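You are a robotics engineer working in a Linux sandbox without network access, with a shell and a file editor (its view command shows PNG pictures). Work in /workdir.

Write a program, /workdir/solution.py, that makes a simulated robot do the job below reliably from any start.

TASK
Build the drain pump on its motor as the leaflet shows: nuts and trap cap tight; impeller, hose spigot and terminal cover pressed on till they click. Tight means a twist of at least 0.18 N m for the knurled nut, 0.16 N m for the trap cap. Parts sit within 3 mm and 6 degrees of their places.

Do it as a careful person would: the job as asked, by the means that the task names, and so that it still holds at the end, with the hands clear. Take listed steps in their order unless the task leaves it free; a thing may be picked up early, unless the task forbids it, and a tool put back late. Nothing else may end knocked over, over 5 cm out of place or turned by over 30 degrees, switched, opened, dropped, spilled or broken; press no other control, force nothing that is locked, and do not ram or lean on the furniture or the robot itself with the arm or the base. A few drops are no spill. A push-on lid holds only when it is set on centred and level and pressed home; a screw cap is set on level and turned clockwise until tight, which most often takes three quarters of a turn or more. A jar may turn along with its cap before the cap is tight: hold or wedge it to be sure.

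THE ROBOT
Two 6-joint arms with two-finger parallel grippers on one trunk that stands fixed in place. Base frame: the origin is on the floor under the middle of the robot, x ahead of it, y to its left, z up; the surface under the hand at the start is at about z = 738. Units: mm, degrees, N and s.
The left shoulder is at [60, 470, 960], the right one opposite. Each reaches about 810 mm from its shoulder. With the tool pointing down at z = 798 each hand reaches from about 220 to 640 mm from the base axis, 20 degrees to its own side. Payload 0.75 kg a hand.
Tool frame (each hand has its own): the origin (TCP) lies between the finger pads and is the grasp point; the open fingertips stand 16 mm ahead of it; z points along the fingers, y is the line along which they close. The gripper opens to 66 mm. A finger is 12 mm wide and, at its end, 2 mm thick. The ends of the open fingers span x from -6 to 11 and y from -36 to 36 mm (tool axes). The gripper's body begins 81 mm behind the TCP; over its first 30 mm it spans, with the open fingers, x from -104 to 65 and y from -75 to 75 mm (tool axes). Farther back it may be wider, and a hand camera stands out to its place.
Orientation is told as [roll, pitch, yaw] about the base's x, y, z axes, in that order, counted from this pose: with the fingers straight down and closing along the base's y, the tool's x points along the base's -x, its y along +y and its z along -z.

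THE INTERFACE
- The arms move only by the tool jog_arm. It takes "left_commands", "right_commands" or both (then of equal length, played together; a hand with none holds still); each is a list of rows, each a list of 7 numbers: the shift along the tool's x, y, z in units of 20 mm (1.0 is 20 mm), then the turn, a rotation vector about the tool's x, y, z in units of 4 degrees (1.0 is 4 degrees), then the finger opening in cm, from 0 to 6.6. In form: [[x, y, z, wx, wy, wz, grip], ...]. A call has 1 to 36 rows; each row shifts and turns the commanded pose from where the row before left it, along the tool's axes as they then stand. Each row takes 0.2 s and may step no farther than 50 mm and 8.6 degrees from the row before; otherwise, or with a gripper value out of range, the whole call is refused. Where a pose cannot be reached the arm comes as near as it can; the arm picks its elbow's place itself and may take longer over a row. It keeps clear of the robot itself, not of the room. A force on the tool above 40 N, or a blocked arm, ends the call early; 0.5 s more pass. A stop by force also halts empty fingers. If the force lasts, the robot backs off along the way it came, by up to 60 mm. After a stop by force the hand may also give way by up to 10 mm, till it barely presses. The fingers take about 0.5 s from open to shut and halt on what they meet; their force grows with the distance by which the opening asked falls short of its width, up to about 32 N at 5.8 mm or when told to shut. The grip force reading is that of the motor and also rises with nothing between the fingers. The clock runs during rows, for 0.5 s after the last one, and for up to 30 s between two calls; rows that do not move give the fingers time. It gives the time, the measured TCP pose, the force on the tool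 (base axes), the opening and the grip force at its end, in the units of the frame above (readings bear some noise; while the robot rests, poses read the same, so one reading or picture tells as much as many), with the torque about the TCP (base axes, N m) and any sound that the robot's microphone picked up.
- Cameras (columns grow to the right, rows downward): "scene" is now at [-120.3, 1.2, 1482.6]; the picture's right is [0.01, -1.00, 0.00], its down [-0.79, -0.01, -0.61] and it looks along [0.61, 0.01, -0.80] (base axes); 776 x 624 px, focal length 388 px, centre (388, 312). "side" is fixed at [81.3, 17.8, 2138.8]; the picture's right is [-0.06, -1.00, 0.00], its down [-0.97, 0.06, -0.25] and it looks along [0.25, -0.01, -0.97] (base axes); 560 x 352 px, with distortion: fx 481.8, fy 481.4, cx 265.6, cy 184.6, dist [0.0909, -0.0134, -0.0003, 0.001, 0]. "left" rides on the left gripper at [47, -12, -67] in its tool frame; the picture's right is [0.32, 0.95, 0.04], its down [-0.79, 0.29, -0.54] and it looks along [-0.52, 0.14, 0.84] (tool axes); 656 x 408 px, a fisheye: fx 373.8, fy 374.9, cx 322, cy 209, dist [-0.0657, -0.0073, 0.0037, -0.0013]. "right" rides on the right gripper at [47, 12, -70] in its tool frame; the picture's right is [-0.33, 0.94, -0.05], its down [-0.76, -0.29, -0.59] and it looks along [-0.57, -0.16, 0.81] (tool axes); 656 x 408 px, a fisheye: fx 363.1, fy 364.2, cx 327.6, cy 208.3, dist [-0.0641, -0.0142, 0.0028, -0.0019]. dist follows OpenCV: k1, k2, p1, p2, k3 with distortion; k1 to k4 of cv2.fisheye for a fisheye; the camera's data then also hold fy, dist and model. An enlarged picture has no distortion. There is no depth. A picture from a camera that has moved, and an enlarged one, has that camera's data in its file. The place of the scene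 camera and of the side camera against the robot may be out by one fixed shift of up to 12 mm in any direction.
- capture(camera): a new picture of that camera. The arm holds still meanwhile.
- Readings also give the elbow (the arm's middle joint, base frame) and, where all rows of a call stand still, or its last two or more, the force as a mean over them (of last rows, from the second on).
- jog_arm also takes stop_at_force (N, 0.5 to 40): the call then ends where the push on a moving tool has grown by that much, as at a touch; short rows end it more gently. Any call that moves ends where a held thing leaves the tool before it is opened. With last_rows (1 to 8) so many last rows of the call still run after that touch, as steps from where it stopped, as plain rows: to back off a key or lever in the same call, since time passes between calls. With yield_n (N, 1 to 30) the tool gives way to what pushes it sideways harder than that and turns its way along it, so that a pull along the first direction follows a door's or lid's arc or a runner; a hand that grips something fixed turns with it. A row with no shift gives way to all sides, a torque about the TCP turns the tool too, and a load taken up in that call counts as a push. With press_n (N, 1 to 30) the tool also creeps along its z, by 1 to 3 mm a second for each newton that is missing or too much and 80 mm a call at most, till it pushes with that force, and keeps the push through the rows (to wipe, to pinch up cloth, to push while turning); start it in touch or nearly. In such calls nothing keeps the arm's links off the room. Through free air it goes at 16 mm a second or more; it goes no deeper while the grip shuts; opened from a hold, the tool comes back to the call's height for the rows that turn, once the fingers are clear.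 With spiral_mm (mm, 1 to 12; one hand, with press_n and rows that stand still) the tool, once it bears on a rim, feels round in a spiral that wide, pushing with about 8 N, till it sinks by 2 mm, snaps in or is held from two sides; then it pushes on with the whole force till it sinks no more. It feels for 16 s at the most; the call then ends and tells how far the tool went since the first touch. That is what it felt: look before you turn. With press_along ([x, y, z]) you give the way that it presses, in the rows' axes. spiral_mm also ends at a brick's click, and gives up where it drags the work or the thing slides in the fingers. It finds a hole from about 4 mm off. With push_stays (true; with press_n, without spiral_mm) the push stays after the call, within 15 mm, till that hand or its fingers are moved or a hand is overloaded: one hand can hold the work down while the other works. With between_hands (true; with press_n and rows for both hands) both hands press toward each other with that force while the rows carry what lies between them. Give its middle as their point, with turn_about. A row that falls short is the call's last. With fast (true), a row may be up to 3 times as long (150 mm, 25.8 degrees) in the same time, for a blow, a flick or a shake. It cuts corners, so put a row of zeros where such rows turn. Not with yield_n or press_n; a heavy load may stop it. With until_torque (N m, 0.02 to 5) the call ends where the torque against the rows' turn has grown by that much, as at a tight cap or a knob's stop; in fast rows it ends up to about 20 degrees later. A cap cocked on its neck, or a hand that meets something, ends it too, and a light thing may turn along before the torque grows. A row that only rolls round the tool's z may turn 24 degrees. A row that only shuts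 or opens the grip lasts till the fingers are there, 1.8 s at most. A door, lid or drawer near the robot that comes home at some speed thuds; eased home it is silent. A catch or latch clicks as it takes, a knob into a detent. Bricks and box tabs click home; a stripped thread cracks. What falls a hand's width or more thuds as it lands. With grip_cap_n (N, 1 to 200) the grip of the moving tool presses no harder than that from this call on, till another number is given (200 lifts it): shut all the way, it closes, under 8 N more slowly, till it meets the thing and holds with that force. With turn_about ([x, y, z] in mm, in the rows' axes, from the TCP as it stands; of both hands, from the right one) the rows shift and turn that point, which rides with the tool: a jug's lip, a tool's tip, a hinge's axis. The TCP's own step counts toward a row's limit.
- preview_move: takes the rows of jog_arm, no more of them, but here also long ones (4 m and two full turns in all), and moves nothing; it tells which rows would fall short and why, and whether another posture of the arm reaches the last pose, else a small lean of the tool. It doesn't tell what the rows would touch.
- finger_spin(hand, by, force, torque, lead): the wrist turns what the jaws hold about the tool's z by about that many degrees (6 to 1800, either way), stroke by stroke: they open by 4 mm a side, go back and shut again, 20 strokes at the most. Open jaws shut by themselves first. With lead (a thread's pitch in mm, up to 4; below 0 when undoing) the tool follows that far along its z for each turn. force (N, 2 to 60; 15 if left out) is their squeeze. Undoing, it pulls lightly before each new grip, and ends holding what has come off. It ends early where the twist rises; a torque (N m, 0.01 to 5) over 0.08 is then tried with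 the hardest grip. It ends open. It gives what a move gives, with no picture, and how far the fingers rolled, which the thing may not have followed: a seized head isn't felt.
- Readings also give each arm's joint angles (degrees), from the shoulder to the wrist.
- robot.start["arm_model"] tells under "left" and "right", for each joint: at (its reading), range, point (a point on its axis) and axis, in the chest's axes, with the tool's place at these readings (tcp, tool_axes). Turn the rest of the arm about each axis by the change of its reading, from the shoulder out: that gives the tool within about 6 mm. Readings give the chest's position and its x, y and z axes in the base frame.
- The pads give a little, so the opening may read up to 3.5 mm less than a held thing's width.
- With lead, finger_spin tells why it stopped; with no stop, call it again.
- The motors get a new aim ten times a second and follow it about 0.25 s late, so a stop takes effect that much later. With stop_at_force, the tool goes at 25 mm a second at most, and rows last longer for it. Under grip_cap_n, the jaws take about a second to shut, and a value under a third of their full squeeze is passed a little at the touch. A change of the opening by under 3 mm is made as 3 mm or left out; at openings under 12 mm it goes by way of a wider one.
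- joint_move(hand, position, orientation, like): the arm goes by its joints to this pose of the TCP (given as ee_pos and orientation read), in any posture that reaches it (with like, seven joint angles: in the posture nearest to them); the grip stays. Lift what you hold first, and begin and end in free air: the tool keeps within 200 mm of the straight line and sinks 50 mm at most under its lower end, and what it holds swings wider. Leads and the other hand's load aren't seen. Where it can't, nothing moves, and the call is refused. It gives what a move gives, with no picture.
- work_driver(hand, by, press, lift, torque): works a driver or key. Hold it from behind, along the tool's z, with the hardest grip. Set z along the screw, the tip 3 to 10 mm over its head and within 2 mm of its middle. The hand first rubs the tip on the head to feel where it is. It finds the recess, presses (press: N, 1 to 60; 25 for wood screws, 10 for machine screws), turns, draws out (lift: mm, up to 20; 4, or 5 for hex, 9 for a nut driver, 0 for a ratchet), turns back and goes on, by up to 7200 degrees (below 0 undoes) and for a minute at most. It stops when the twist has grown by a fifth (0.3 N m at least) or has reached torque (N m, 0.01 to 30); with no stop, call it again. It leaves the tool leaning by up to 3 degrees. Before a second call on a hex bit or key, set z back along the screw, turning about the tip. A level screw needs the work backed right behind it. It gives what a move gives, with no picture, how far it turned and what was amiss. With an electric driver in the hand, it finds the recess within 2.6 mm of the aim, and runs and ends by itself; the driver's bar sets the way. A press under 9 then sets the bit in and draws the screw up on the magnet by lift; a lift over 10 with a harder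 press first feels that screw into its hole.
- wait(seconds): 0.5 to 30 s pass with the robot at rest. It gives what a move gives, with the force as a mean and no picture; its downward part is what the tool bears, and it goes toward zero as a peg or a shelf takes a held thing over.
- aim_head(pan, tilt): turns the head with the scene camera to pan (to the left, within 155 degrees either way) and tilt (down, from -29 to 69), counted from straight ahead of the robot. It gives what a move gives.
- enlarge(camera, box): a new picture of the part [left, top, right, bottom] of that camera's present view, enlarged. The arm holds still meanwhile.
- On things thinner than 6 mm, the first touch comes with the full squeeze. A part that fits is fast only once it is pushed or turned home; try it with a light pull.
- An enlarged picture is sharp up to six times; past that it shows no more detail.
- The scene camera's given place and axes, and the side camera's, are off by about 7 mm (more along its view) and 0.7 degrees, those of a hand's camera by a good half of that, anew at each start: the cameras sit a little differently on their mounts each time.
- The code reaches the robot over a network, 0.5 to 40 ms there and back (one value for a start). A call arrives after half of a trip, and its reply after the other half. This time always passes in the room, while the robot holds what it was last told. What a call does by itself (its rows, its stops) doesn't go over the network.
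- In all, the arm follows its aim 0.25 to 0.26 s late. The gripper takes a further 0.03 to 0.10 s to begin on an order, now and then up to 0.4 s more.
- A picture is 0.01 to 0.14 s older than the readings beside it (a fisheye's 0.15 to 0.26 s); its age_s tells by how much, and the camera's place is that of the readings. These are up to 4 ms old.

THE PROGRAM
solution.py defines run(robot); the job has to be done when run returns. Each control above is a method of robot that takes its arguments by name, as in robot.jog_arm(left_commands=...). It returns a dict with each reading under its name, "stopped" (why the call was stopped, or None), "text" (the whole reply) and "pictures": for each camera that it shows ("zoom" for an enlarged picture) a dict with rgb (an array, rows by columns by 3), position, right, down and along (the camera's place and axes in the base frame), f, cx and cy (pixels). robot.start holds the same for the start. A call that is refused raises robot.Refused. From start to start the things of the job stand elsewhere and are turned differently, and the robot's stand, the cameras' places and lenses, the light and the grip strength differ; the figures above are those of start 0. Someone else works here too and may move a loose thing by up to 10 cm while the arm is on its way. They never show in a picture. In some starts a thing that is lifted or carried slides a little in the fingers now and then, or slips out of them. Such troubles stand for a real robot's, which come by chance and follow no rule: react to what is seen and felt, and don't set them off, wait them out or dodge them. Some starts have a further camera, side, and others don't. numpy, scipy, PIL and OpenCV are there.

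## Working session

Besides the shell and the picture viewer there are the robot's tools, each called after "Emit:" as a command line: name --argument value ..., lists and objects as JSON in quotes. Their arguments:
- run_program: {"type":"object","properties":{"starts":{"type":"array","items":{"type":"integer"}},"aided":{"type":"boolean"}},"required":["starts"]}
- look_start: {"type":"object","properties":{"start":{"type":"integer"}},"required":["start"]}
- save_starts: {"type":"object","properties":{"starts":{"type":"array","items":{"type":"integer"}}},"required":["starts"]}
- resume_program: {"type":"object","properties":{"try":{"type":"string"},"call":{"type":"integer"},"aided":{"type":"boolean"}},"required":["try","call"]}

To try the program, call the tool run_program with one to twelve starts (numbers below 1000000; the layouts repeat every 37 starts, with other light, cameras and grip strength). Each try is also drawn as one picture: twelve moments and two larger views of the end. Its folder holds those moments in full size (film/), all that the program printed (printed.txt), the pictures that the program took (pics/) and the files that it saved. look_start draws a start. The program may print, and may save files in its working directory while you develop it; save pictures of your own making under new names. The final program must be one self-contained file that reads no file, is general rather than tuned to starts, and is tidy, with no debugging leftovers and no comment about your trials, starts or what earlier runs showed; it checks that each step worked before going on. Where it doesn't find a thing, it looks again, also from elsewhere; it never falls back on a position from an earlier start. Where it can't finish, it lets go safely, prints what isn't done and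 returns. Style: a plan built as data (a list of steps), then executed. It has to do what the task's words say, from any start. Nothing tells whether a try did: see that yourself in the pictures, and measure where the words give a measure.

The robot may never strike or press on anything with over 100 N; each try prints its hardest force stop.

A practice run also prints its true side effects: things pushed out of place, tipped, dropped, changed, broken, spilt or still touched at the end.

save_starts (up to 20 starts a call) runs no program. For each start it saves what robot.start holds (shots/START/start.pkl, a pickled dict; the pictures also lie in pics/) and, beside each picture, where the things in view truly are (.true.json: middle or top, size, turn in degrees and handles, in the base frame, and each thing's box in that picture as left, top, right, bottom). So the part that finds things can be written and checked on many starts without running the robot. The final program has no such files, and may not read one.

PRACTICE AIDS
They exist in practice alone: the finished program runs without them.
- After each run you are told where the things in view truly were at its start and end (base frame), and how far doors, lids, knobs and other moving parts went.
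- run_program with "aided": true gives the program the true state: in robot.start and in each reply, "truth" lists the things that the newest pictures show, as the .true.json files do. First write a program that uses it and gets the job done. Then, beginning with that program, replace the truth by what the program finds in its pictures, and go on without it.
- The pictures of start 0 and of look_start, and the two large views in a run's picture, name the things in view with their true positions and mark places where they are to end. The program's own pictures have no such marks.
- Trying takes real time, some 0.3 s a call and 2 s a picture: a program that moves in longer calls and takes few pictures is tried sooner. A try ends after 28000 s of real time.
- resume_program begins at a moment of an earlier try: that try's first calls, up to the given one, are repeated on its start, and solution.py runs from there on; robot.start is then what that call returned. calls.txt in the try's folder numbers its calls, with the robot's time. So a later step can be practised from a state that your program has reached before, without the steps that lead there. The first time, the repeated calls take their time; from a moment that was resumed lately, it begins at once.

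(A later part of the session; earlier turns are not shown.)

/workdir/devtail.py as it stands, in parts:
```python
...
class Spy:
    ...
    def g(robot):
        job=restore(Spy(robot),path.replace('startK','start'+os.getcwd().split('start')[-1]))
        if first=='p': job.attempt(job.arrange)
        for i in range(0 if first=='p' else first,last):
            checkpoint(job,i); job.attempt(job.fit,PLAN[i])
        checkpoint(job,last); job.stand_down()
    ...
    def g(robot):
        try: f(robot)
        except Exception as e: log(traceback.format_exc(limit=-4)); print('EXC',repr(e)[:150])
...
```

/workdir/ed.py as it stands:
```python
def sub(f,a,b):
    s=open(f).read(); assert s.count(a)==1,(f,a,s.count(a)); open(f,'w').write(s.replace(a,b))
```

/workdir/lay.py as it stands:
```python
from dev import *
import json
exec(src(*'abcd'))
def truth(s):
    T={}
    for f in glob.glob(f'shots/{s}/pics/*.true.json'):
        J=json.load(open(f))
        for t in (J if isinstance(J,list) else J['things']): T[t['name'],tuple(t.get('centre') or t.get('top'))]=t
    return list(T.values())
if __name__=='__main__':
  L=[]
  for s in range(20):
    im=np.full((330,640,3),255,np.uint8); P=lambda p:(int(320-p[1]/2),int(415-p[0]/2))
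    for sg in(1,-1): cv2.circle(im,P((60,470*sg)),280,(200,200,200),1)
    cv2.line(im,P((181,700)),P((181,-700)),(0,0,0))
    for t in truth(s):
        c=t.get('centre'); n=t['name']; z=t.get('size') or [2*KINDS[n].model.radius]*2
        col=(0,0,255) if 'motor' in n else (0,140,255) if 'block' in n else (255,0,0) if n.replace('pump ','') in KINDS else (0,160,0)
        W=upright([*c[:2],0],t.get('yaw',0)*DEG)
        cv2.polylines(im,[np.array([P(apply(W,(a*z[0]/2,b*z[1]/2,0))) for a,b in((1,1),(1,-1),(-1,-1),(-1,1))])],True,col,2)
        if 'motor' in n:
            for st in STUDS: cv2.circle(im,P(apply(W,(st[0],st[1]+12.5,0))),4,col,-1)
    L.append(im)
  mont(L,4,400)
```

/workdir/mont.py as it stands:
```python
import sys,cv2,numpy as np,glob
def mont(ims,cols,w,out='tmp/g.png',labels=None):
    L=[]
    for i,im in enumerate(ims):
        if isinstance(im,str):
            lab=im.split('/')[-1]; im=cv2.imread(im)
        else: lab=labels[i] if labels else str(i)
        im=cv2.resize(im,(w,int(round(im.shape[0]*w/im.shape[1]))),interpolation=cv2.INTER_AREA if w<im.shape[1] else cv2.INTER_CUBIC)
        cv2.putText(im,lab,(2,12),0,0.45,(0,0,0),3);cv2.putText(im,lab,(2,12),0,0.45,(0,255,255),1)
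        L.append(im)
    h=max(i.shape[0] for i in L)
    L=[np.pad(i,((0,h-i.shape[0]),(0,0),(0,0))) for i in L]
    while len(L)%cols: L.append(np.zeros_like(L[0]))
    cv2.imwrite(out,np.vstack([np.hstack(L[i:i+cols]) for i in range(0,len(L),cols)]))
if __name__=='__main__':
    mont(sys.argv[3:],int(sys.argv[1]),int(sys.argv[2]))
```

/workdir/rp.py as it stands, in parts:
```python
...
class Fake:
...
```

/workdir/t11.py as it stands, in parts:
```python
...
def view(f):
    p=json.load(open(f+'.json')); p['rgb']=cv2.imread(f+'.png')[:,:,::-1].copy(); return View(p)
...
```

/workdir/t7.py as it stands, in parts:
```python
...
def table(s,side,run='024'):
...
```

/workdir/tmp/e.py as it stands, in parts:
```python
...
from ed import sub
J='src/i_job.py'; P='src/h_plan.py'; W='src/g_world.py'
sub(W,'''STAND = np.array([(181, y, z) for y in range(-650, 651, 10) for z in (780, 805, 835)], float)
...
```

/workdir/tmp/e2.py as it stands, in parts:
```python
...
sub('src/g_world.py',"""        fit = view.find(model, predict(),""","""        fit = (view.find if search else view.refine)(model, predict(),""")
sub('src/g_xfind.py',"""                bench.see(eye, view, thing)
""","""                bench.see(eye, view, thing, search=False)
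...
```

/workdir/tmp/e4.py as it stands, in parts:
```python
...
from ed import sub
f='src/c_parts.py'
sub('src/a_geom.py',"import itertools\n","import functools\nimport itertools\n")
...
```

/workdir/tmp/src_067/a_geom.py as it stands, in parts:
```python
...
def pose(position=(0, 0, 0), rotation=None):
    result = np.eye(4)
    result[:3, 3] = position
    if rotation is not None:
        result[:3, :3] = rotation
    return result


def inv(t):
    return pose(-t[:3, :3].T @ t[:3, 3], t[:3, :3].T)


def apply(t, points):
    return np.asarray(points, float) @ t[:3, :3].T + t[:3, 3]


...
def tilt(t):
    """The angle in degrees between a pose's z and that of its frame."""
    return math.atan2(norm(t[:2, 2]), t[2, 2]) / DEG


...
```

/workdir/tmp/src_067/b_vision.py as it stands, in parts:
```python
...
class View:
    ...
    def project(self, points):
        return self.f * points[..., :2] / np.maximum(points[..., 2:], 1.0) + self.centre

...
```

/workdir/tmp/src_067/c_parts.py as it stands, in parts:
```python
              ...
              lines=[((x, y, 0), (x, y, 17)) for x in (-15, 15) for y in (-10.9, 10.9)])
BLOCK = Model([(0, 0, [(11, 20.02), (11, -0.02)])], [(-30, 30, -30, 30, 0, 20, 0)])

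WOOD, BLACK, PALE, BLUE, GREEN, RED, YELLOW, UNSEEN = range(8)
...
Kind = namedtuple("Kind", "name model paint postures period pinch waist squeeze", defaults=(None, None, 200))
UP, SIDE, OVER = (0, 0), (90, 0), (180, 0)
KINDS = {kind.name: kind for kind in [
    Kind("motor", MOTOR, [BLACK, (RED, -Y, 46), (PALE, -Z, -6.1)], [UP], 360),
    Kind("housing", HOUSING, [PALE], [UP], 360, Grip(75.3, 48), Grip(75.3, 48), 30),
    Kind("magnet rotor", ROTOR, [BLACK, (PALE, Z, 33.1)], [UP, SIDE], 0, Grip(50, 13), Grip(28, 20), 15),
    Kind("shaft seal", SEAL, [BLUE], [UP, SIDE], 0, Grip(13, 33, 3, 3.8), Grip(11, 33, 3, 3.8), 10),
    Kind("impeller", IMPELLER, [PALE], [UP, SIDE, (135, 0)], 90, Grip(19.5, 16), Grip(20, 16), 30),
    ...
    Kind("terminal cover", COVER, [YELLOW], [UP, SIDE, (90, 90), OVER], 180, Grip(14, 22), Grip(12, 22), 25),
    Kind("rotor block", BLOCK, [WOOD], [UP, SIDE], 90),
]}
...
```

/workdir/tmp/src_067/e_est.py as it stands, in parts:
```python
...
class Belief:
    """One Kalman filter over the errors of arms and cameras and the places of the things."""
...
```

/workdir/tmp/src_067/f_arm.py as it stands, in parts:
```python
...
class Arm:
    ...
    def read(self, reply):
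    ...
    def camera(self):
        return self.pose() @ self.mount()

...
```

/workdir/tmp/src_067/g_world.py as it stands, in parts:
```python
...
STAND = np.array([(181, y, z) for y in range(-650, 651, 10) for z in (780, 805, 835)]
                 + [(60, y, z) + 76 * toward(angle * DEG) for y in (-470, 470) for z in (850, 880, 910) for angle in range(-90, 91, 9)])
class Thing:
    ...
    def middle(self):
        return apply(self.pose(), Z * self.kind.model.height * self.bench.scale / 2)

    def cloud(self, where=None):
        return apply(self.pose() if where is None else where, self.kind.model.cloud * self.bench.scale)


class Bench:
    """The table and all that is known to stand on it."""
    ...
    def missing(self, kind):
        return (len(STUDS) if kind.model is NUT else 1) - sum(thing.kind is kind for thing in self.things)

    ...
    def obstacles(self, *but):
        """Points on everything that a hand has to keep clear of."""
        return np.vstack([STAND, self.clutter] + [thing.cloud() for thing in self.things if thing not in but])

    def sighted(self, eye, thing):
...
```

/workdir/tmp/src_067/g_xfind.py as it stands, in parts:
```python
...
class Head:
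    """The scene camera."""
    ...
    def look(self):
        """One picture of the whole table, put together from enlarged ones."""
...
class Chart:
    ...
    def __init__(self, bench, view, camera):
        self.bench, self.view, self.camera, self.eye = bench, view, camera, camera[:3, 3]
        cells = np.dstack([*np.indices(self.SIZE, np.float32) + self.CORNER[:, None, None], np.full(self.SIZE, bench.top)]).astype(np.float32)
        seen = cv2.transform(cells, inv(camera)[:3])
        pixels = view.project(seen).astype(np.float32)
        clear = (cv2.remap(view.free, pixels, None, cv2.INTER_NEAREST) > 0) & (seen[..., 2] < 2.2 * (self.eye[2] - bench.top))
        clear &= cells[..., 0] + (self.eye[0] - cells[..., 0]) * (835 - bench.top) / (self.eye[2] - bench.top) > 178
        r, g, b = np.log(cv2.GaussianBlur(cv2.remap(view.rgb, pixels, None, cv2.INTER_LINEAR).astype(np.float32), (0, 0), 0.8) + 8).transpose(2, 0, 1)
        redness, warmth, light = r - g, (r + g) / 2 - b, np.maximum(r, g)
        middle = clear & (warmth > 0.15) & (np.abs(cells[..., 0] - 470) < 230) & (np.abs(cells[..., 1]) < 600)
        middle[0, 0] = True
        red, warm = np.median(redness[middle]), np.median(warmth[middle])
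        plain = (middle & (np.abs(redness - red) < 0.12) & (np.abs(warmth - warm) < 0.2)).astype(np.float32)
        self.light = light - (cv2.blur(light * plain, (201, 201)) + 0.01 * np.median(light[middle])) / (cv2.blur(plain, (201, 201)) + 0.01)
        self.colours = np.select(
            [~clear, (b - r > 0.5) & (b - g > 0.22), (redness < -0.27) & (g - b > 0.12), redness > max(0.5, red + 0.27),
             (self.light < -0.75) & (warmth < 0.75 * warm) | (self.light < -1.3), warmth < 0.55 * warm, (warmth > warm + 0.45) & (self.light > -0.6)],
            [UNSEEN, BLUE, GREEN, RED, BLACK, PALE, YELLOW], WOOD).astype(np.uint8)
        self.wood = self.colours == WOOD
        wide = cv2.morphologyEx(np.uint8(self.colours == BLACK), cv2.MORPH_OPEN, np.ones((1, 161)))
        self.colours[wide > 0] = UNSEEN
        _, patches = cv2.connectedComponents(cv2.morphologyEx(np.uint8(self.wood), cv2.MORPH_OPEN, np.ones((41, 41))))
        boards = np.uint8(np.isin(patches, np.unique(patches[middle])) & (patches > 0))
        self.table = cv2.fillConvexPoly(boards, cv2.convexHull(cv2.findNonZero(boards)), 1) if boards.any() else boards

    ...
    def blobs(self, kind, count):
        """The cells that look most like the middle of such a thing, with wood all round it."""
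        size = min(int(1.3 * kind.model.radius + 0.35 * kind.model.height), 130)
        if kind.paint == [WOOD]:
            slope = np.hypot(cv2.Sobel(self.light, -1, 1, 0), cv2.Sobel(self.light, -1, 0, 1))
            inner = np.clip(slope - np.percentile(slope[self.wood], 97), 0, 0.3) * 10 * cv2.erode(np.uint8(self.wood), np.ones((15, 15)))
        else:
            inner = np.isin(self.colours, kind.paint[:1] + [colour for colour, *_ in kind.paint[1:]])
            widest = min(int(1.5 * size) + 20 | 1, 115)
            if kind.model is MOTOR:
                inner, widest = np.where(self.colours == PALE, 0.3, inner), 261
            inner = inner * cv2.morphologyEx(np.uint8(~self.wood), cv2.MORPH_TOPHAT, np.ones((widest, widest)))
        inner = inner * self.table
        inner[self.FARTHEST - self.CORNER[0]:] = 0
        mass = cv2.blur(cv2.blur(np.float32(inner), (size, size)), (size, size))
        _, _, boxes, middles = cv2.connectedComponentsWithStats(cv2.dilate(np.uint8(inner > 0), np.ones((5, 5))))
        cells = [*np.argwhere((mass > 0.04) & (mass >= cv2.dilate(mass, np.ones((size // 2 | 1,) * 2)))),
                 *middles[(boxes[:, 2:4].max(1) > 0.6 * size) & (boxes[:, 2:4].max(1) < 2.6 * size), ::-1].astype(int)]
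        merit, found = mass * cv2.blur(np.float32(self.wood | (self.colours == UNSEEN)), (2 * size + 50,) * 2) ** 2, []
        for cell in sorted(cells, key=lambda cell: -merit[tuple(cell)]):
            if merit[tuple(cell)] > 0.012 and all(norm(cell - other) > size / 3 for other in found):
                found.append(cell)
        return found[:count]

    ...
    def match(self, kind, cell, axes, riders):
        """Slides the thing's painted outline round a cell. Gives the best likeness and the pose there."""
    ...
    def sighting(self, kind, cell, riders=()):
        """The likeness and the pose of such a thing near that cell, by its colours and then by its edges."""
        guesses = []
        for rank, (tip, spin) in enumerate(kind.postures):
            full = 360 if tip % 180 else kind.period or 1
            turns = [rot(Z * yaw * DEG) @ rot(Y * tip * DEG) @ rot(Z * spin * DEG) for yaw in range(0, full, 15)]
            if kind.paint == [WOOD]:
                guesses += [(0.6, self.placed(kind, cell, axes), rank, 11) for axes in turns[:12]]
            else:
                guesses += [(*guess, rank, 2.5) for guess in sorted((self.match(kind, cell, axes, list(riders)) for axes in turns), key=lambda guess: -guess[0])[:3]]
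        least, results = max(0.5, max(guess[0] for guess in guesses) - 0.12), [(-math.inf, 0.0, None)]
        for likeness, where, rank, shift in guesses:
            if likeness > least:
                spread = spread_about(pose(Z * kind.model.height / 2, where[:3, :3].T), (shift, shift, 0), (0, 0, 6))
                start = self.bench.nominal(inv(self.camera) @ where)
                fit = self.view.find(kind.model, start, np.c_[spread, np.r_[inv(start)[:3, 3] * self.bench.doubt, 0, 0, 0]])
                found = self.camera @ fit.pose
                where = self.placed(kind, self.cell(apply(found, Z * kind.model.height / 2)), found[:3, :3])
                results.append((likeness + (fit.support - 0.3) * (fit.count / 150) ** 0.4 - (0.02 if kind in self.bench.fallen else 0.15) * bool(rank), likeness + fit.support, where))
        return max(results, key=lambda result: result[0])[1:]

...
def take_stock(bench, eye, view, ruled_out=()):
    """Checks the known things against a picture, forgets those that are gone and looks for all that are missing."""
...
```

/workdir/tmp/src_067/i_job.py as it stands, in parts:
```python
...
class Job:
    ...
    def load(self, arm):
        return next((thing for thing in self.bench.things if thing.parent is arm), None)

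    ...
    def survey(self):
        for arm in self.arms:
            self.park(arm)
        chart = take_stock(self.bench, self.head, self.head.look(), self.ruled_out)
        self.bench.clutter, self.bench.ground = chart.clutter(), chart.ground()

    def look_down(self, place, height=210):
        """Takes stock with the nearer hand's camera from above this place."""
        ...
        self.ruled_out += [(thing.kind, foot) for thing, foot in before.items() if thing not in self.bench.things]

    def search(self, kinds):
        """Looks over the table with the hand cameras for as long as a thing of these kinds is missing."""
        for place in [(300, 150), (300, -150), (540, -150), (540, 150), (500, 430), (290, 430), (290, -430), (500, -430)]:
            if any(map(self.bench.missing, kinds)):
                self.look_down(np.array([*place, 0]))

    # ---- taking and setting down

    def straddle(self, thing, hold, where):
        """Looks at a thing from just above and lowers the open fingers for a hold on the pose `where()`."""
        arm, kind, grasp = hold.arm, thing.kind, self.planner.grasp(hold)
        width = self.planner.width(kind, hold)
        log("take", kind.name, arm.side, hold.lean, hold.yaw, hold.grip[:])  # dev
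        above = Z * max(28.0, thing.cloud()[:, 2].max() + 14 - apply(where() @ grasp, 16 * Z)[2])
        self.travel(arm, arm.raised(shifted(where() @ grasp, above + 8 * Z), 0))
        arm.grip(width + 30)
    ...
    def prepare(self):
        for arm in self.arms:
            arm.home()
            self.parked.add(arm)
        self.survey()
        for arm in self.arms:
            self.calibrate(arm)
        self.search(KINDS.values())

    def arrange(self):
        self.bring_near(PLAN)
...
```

```bash
cd /workdir && python - <<'E'
from ed import sub
sub('src/c_parts.py','[(11, 20.02), (11, -0.02)]','[(11, 20.02), (11, 3)]')
sub('src/c_parts.py','Kind("rotor block", BLOCK, [WOOD], [UP, SIDE], 90)','Kind("rotor block", BLOCK, [WOOD], [UP, SIDE, OVER], 90)')
sub('src/g_xfind.py','''* 10 * cv2.erode(np.uint8(self.wood), np.ones((15, 15)))
''','''* 10 * cv2.erode(np.uint8(self.wood), np.ones((15, 15)))
            # The block has a black sole.
            inner += 0.5 * cv2.morphologyEx(np.uint8(self.colours == BLACK), cv2.MORPH_TOPHAT, np.ones((75, 75)))
''')
sub('src/g_xfind.py','for axes in turns[:12]]','for axes in turns]')
E
cat > blk.py <<'E'
import sys,re,time
sys.argv=[sys.argv[0]]+sys.argv[1:]
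src=open('/workdir/rp.py').read().split("if __name__")[0]; exec(src)
def log(*a): pass
def show(*a): pass
def dump(*a): pass
runs={}
for d in sorted(glob.glob('/workdir/runs/*_start*')):
    r,s=re.match(r'.*/(\d+)_start(\d+)',d).groups()
    if int(r)>=49 and os.path.exists(d+'/pics/006_scene.png'): runs[int(s)]=os.path.basename(d)
os.chdir('/workdir/tmp')
want=[int(a) for a in sys.argv[1:]] or sorted(runs)
for s in want:
    if s not in runs: continue
    t0=time.time()
    belief=Belief(); bench=Bench(belief); head=Head(Fake(runs[s],6),belief); view=head.look()
    take_stock(bench,head,view)
    T=json.load(open(f'/workdir/shots/{s%37}/pics/000_scene.true.json')); T=T if isinstance(T,list) else T['things']
    t=[t for t in T if 'block' in t['name']][0]
    b=[b for b in bench.things if b.kind.name=='rotor block']
    print(s,t['centre'],t['tilt'],'|',[(b.middle().round(),round(tilt(b.pose())),round(bench.match(head,view,b).support,2)) for b in b],[k.name for k in KINDS.values() if bench.missing(k)],round(time.time()-t0),flush=True)
E
(python blk.py 0 1 2 3 4 5 6 7 8 9 10 11 12 13 14 > tmp/b1.txt &  python blk.py 15 16 17 18 19 37 40 42 44 45 46 48 49 51 > tmp/b2.txt; wait); cat tmp/b1.txt tmp/b2.txt
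```

```text
0 [353.0, 61.0, 748.0] 0 | [(array([352.,  66., 748.]), 0, 0.84)] [] 25
1 [319.0, 147.0, 772.0] 90 | [(array([330., 155., 765.]), 90, 0.72)] [] 32
2 [331.0, 216.0, 754.0] 0 | [(array([329., 219., 751.]), 0, 0.72)] [] 30
3 [353.0, 186.0, 744.0] 0 | [(array([351., 185., 750.]), 0, 0.75)] [] 33
4 [359.0, 214.0, 743.0] 0 | [(array([361., 224., 746.]), 0, 0.79)] [] 37
5 [347.0, 204.0, 750.0] 0 | [(array([349., 197., 749.]), 0, 0.82)] [] 25
6 [322.0, 194.0, 776.0] 90 | [(array([240., 580., 768.]), 90, 0.55)] [] 34
7 [334.0, 247.0, 749.0] 0 | [(array([338., 249., 748.]), 0, 0.81)] [] 21
8 [368.0, 159.0, 756.0] 0 | [(array([380., 160., 746.]), 0, 0.79)] [] 31
9 [355.0, 154.0, 744.0] 0 | [(array([359., 143., 745.]), 0, 0.74)] [] 32
10 [370.0, 314.0, 751.0] 0 | [(array([375., 316., 749.]), 0, 0.82)] ['housing'] 22
11 [356.0, 269.0, 741.0] 0 | [(array([346., 269., 749.]), 0, 0.83)] [] 22
12 [375.0, 182.0, 751.0] 0 | [(array([383., 183., 746.]), 0, 0.77)] [] 23
13 [400.0, 231.0, 763.0] 90 | [(array([394., 228., 768.]), 90, 0.64)] ['housing'] 16
14 [350.0, 194.0, 752.0] 0 | [(array([351., 202., 749.]), 0, 0.83)] ['shaft seal', 'hose spigot'] 11
15 [420.0, 239.0, 769.0] 90 | [(array([429., 245., 768.]), 90, 0.76)] ['magnet rotor'] 33
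16 [433.0, 235.0, 750.0] 0 | [(array([440., 244., 746.]), 0, 0.79)] [] 22
17 [285.0, 219.0, 780.0] 90 | [(array([283., 224., 771.]), 90, 0.87)] [] 20
18 [386.0, 164.0, 767.0] 90 | [(array([391., 154., 763.]), 90, 0.65)] [] 28
19 [428.0, 196.0, 759.0] 90 | [(array([433., 192., 764.]), 90, 0.73)] ['impeller'] 35
37 [353.0, 61.0, 748.0] 0 | [(array([354.,  63., 749.]), 0, 0.81)] [] 22
40 [353.0, 186.0, 744.0] 0 | [(array([352., 189., 749.]), 0, 0.77)] [] 34
42 [347.0, 204.0, 750.0] 0 | [(array([345., 209., 749.]), 0, 0.82)] [] 32
44 [334.0, 247.0, 749.0] 0 | [(array([331., 257., 747.]), 0, 0.83)] [] 27
45 [368.0, 159.0, 756.0] 0 | [(array([385., 155., 746.]), 0, 0.83)] [] 23
46 [355.0, 154.0, 744.0] 0 | [(array([349., 168., 746.]), 0, 0.77)] [] 31
48 [356.0, 269.0, 741.0] 0 | [(array([349., 286., 749.]), 0, 0.78)] [] 30
49 [375.0, 182.0, 751.0] 0 | [(array([388., 173., 745.]), 0, 0.75)] [] 21
51 [350.0, 194.0, 752.0] 0 | [(array([350., 196., 749.]), 0, 0.81)] ['shaft seal', 'hose spigot'] 20
```

```bash
cd /workdir && cat > blk2.py <<'E'
import sys,re,time
src=open('/workdir/rp.py').read().split("if __name__")[0]; exec(src)
def log(*a): pass
def dump(*a): pass
runs={}
for d in sorted(glob.glob('/workdir/runs/*_start*')):
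    r,s=re.match(r'.*/(\d+)_start(\d+)',d).groups()
    if int(r)>=49 and os.path.exists(d+'/pics/006_scene.png'): runs[int(s)]=os.path.basename(d)
os.chdir('/workdir/tmp')
K=KINDS.pop('rotor block'); ims=[]
for s in map(int,sys.argv[1:]):
    belief=Belief(); bench=Bench(belief); head=Head(Fake(runs[s],6),belief); view=head.look()
    chart=take_stock(bench,head,view)
    T=json.load(open(f'/workdir/shots/{s%37}/pics/000_scene.true.json')); T=T if isinstance(T,list) else T['things']
    t=[t for t in T if 'block' in t['name']][0]
    print(s,t['centre'],chart.cell(np.array(t['centre']))+chart.CORNER)
    for cell in [*chart.blobs(K,9),chart.cell(np.array(t['centre']))]:
        sc,w=chart.sighting(K,cell); print('  ',cell+chart.CORNER,round(sc,2),apply(w,10*Z).round(),round(tilt(w)))
    u,v=view.project(apply(inv(head.camera()),np.array(t['centre']))).astype(int)
    ims.append(view.rgb[max(v-150,0):v+150,max(u-550,0):u+150,::-1].copy())
mont(ims,1,700,'/workdir/tmp/g.png')
E
python blk2.py 6 13
```

```text
6 [322.0, 194.0, 776.0] [346 204]
   [245 346] 0.85 [265. 335. 748.] 0
   [633 617] 0.91 [613. 573. 748.] 0
   [660 616] 0.96 [650. 565. 748.] 0
   [259 542] 0.92 [211. 561. 748.] 0
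   [514 647] 0.94 [506. 643. 748.] 0
   [711 633] 0.86 [674. 623. 748.] 0
   [792 610] 0.96 [751. 553. 748.] 0
   [260 602] 1.23 [237. 571. 768.] 90
   [ 760 -484] 1.04 [ 729. -481.  748.] 0
   [346 204] 1.3 [332. 205. 768.] 90
13 [400.0, 231.0, 763.0] [418 239]
   [449 248] 1.25 [396. 229. 768.] 90
   [269 120] 0.82 [286. 123. 748.] 0
   [242 -52] 0.87 [273. -56. 748.] 0
   [430 239] 1.25 [396. 229. 768.] 90
   [284 272] 0.85 [245. 294. 748.] 0
   [ 235 -300] 0.87 [ 256. -323.  748.] 0
   [306 524] 0.94 [289. 531. 748.] 0
   [224 -98] 0.74 [ 260. -109.  748.] 0
   [297 594] 1.28 [259. 561. 768.] 90
   [418 239] 1.26 [396. 229. 768.] 90
```

View /workdir/tmp/g.png

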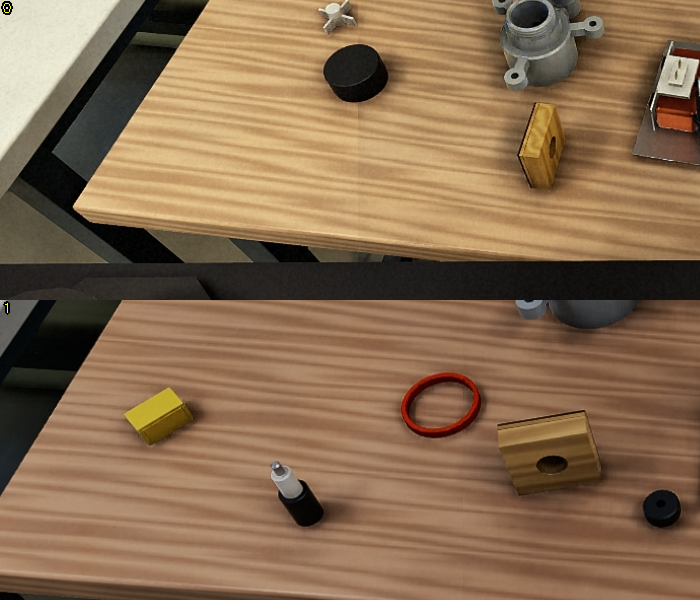

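```bash
cd /workdir && python - <<'E'
from ed import sub
sub('src/g_xfind.py','''            # The block has a black sole.
            inner += 0.5 * cv2.morphologyEx(np.uint8(self.colours == BLACK), cv2.MORPH_TOPHAT, np.ones((75, 75)))
''','''            # The block has a black sole, and the table's own corners look much like it.
            inner += 0.5 * (self.colours != UNSEEN) * cv2.morphologyEx(np.uint8(~self.wood), cv2.MORPH_TOPHAT, np.ones((75, 75)))
            inner *= cv2.erode(self.table, np.ones((21, 201)))
''')
E
(python blk.py 0 1 2 3 4 5 6 7 8 9 10 11 12 13 14 > tmp/b1.txt &  python blk.py 15 16 17 18 19 37 40 42 44 45 46 48 49 51 > tmp/b2.txt; wait); cat tmp/b1.txt tmp/b2.txt | sed 's/array//'
```

```text
0 [353.0, 61.0, 748.0] 0 | [(([352.,  66., 748.]), 0, 0.84)] [] 17
1 [319.0, 147.0, 772.0] 90 | [(([330., 155., 765.]), 90, 0.72)] [] 20
2 [331.0, 216.0, 754.0] 0 | [(([329., 219., 751.]), 0, 0.72)] [] 20
3 [353.0, 186.0, 744.0] 0 | [(([351., 185., 750.]), 0, 0.74)] [] 24
4 [359.0, 214.0, 743.0] 0 | [(([361., 224., 746.]), 0, 0.79)] [] 25
5 [347.0, 204.0, 750.0] 0 | [(([349., 197., 749.]), 0, 0.82)] [] 17
6 [322.0, 194.0, 776.0] 90 | [(([332., 205., 768.]), 90, 0.69)] [] 23
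7 [334.0, 247.0, 749.0] 0 | [(([338., 249., 748.]), 0, 0.81)] [] 14
8 [368.0, 159.0, 756.0] 0 | [(([380., 160., 746.]), 0, 0.79)] [] 23
9 [355.0, 154.0, 744.0] 0 | [(([359., 143., 745.]), 0, 0.74)] [] 24
10 [370.0, 314.0, 751.0] 0 | [(([375., 316., 749.]), 0, 0.82)] ['housing'] 15
11 [356.0, 269.0, 741.0] 0 | [(([346., 269., 749.]), 0, 0.83)] [] 23
12 [375.0, 182.0, 751.0] 0 | [(([383., 183., 746.]), 0, 0.77)] [] 25
13 [400.0, 231.0, 763.0] 90 | [(([394., 228., 768.]), 90, 0.64)] ['housing'] 18
14 [350.0, 194.0, 752.0] 0 | [(([351., 202., 749.]), 0, 0.83)] ['shaft seal', 'hose spigot'] 13
15 [420.0, 239.0, 769.0] 90 | [(([429., 245., 768.]), 90, 0.76)] ['magnet rotor'] 21
16 [433.0, 235.0, 750.0] 0 | [(([440., 244., 746.]), 0, 0.79)] [] 15
17 [285.0, 219.0, 780.0] 90 | [(([283., 224., 771.]), 90, 0.87)] [] 13
18 [386.0, 164.0, 767.0] 90 | [(([391., 154., 763.]), 90, 0.65)] [] 21
19 [428.0, 196.0, 759.0] 90 | [(([433., 192., 764.]), 90, 0.73)] ['impeller'] 26
37 [353.0, 61.0, 748.0] 0 | [(([354.,  63., 749.]), 0, 0.81)] [] 14
40 [353.0, 186.0, 744.0] 0 | [(([352., 189., 749.]), 0, 0.77)] [] 24
42 [347.0, 204.0, 750.0] 0 | [(([345., 209., 750.]), 0, 0.82)] [] 16
44 [334.0, 247.0, 749.0] 0 | [(([331., 257., 747.]), 0, 0.83)] [] 19
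45 [368.0, 159.0, 756.0] 0 | [(([385., 155., 746.]), 0, 0.83)] [] 18
46 [355.0, 154.0, 744.0] 0 | [(([349., 168., 746.]), 0, 0.77)] [] 23
48 [356.0, 269.0, 741.0] 0 | [(([349., 286., 749.]), 0, 0.78)] [] 26
49 [375.0, 182.0, 751.0] 0 | [(([388., 173., 745.]), 0, 0.75)] [] 24
51 [350.0, 194.0, 752.0] 0 | [(([350., 196., 749.]), 0, 0.81)] ['shaft seal', 'hose spigot'] 22
```

```bash
cd /workdir && python - <<'E'
from ed import sub
sub('src/g_xfind.py','inner *= cv2.erode(self.table, np.ones((21, 201)))','inner *= cv2.erode(self.table | self.beyond, np.ones((21, 201)))')
sub('src/g_xfind.py','        self.wood = self.colours == WOOD\n','        self.wood, self.beyond = self.colours == WOOD, ~clear\n')
sub('src/g_world.py','''        """Points on everything that a hand has to keep clear of."""
        return np.vstack([STAND, self.clutter] + [thing.cloud() for thing in self.things if thing not in but])
''','''        """Points on everything that a hand has to keep clear of. A block on its edge tips at a touch, so it counts as larger."""
        things = [thing for thing in self.things if thing not in but]
        margin = [thing.cloud()[::2] + 6 * way for thing in things if thing.kind.model is BLOCK and tilt(thing.pose()) > 45 for way in (X, Y, -X, -Y, 2 * Z)]
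        return np.vstack([STAND, self.clutter, *margin] + [thing.cloud() for thing in things])
''')
sub('src/i_job.py','''    # ---- taking and setting down
''','''    def confirm(self, kind):
        """Checks from near by on a thing that is hard to tell from the table."""
        for _ in range(3):
            found = [thing for thing in self.bench.things if thing.kind is kind]
            for thing in found:
                self.look_down(thing.middle())
            if all(thing in self.bench.things for thing in found):
                return
            self.survey()
            self.search([kind])

    # ---- taking and setting down
''')
sub('src/i_job.py','''        self.search(KINDS.values())
''','''        self.search(KINDS.values())
        self.confirm(KINDS["rotor block"])
''')
E
python build.py all devtail.py "run=guarded(spied(run))" && python dry.py 1 6 13 15 17 18 19 2>&1 | tail -30
```

```text
import ok 2102 lines
1 11s r0 PULLr85,lean0,rot21,c149 |rot L15 L15 L15 L15 L15 L15 L15 L15 L15 !!the magnet rotor could not be taken |sea R15 R15 R15 R15 R15 R15 R15 R15 R15 !!the shaft seal could not be taken |imp r28 R R R R R R R R !!the impeller could not be taken |rin L L L L L L L L L !!the gasket ring could not be taken |hou L28 L28 L28 L28 L28 L28 L28 L28 L28 !!the housing could not be taken |nut R R R R R R R R R !!the knurled nut could not be taken |nut R R R R R R R R R !!the knurled nut could not be taken |nut l15 R R R R R R R R !!the knurled nut could not be taken |val R R R R R R R R R !!the check valve could not be taken |spi r90 r52 R R R R R R R !!the hose spigot could not be taken |str R R R R R R R R R !!the coin strainer could not be taken |cap R R R R R R R R R !!the trap cap could not be taken |cov R12 R12 R12 R12 R12 R12 R12 R12 R12 !!the terminal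 cover could not be taken
6 8s PULLr81,lean0,rot-10,c145 |rot R15 R15 R15 R15 R15 R15 R15 R15 R15 !!the magnet rotor could not be taken |sea R15 R15 R15 R15 R15 R15 R15 R15 R15 !!the shaft seal could not be taken |imp l0 r28 R R R R R R R !!the impeller could not be taken |rin L L L L L L L L L !!the gasket ring could not be taken |hou L15 L15 L15 L15 L15 L15 L15 L15 L15 !!the housing could not be taken |nut R R R R R R R R R !!the knurled nut could not be taken |nut R R R R R R R R R !!the knurled nut could not be taken |nut R R R R R R R R R !!the knurled nut could not be taken |val R R R R R R R R R !!the check valve could not be taken |spi r-40 R R R R R R R R !!the hose spigot could not be taken |str R15 R15 R15 R15 R15 R15 R15 R15 R15 !!the coin strainer could not be taken |cap l0 r34 R R R R R R R !!the trap cap could not be taken |cov r15 L20 L20 L20 L20 L20 L20 L20 L20 !!the terminal cover could not be taken
13 5s r0 r0 PULLr153,lean15,rot-10,c337 PULLr18,lean0,rot3,c120 |rot L28 L28 L28 L28 L28 L28 L28 L28 L28 !!the magnet rotor could not be taken |sea R15 R15 R15 R15 R15 R15 R15 R15 R15 !!the shaft seal could not be taken |imp R R R R R R R R R !!the impeller could not be taken |rin L L L L L L L L L !!the gasket ring could not be taken |hou L28 L28 L28 L28 L28 L28 L28 L28 L28 !!the housing could not be taken |nut R R R R R R R R R !!the knurled nut could not be taken |nut R R R R R R R R R !!the knurled nut could not be taken |nut R R R R R R R R R !!the knurled nut could not be taken |val R R R R R R R R R !!the check valve could not be taken |spi r-40 R R R R R R R R !!the hose spigot could not be taken |str R R R R R R R R R !!the coin strainer could not be taken |cap r28 R R R R R R R R !!the trap cap could not be taken |cov L-20 L-20 L-20 L-20 L-20 L-20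 L-20 L-20 L-20 !!the terminal cover could not be taken
15 6s l-40 r0 PULLr152,lean28,rot-6,c597 PULLr19,lean0,rot2,c370 |rot L28 L28 L28 L28 L28 L28 L28 L28 L28 !!the magnet rotor could not be taken |sea l0 R15 R15 R15 R15 R15 R15 R15 R15 !!the shaft seal could not be taken |imp R R R R R R R R R !!the impeller could not be taken |rin l0 r15 R R R R R R R !!the gasket ring could not be taken |hou L40 L40 L40 L40 L40 L40 L40 L40 L40 !!the housing could not be taken |nut R R R R R R R R R !!the knurled nut could not be taken |nut R R R R R R R R R !!the knurled nut could not be taken |nut r28 R R R R R R R R !!the knurled nut could not be taken |val l15 R15 R15 R15 R15 R15 R15 R15 R15 !!the check valve could not be taken |spi r28 R R R R R R R R !!the hose spigot could not be taken |str R R R R R R R R R !!the coin strainer could not be taken |cap r28 R R R R R R R R !!the trap cap could not be taken |cov R-20 R-20 R-20 R-20 R-20 R-20 R-20 R-20 R-20 !!the terminal cover could not be taken
17 6s PULLl19,lean0,rot4,c213 |rot L L L L L L L L L !!the magnet rotor could not be taken |sea R15 R15 R15 R15 R15 R15 R15 R15 R15 !!the shaft seal could not be taken |imp R R R R R R R R R !!the impeller could not be taken |rin L L L L L L L L L !!the gasket ring could not be taken |hou L L L L L L L L L !!the housing could not be taken |nut L L L L L L L L L !!the knurled nut could not be taken |nut R R R R R R R R R !!the knurled nut could not be taken |nut r-40 L L L L L L L L !!the knurled nut could not be taken |val R15 R15 R15 R15 R15 R15 R15 R15 R15 !!the check valve could not be taken |spi r52 L L L L L L L L !!the hose spigot could not be taken |str R15 R15 R15 R15 R15 R15 R15 R15 R15 !!the coin strainer could not be taken |cap R R R R R R R R R !!the trap cap could not be taken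 |cov r15 L20 L20 L20 L20 L20 L20 L20 L20 !!the terminal cover could not be taken
18 7s r0 r0 PULLr92,lean0,rot-8,c143 |rot L28 L28 L28 L28 L28 L28 L28 L28 L28 !!the magnet rotor could not be taken |sea r40 R R R R R R R R !!the shaft seal could not be taken |imp l0 R R R R R R R R !!the impeller could not be taken |rin l0 R R R R R R R R !!the gasket ring could not be taken |hou L40 L40 L40 L40 L40 L40 L40 L40 L40 !!the housing could not be taken |nut R R R R R R R R R !!the knurled nut could not be taken |nut R R R R R R R R R !!the knurled nut could not be taken |nut R R R R R R R R R !!the knurled nut could not be taken |val R15 R15 R15 R15 R15 R15 R15 R15 R15 !!the check valve could not be taken |spi l52 R R R R R R R R !!the hose spigot could not be taken |str R R R R R R R R R !!the coin strainer could not be taken |cap R R R R R R R R R !!the trap cap could not be taken |cov R-20 R-20 R-20 R-20 R-20 R-20 R-20 R-20 R-20 !!the terminal cover could not be taken
19 11s r0 r0 r0 r0 r90 PULLr59,lean46,rot-2,c491 PULLr67,lean40,rot20,c339 PULLr88,lean28,rot25,c209 PULLr32,lean0,rot8,c83 |rot R R R R R R R R R !!the magnet rotor could not be taken |sea R15 R15 R15 R15 R15 R15 R15 R15 R15 !!the shaft seal could not be taken |imp l0 R R R R R R R R !!the impeller could not be taken |rin l0 R R R R R R R R !!the gasket ring could not be taken |hou L40 L40 L40 L40 L40 L40 L40 L40 L40 !!the housing could not be taken |nut R R R R R R R R R !!the knurled nut could not be taken |nut R R R R R R R R R !!the knurled nut could not be taken |nut R R R R R R R R R !!the knurled nut could not be taken |val R R R R R R R R R !!the check valve could not be taken |spi r52 R R R R R R R R !!the hose spigot could not be taken |str R15 R15 R15 R15 R15 R15 R15 R15 R15 !!the coin strainer could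 not be taken |cap l15 R R R R R R R R !!the trap cap could not be taken |cov R-12 R-12 R-12 R-12 R-12 R-12 R-12 R-12 R-12 !!the terminal cover could not be taken
```

```bash
cd /workdir && grep -n "pick" dry.py | cut -c1-200
```

```text
8:    r=R(); r.start=pickle.load(open(f'shots/{s}/start.pkl','rb')); job=Dry(r); b=job.bench
29:    def pick(self,thing,hold): self.held=thing; self.out.append(hold.arm.side[0].upper()+('%d'%hold.lean if hold.lean else ''))
31:        try: pick,goal,place=self.planner.first_hop(thing,remaining,keep_out)
38:            F.append(im); self.out.append('picks%d'%len(self.planner.holds(thing.kind,thing.pose(),thing.kind.waist,CARRY_LEANS,ob))); raise
39:        self.bench.rest(thing,goal@upright((0,0,0),(place.yaw-pick.yaw)*DEG),1,1); self.out.append(pick.arm.side[0]+'%d'%pick.lean)
```

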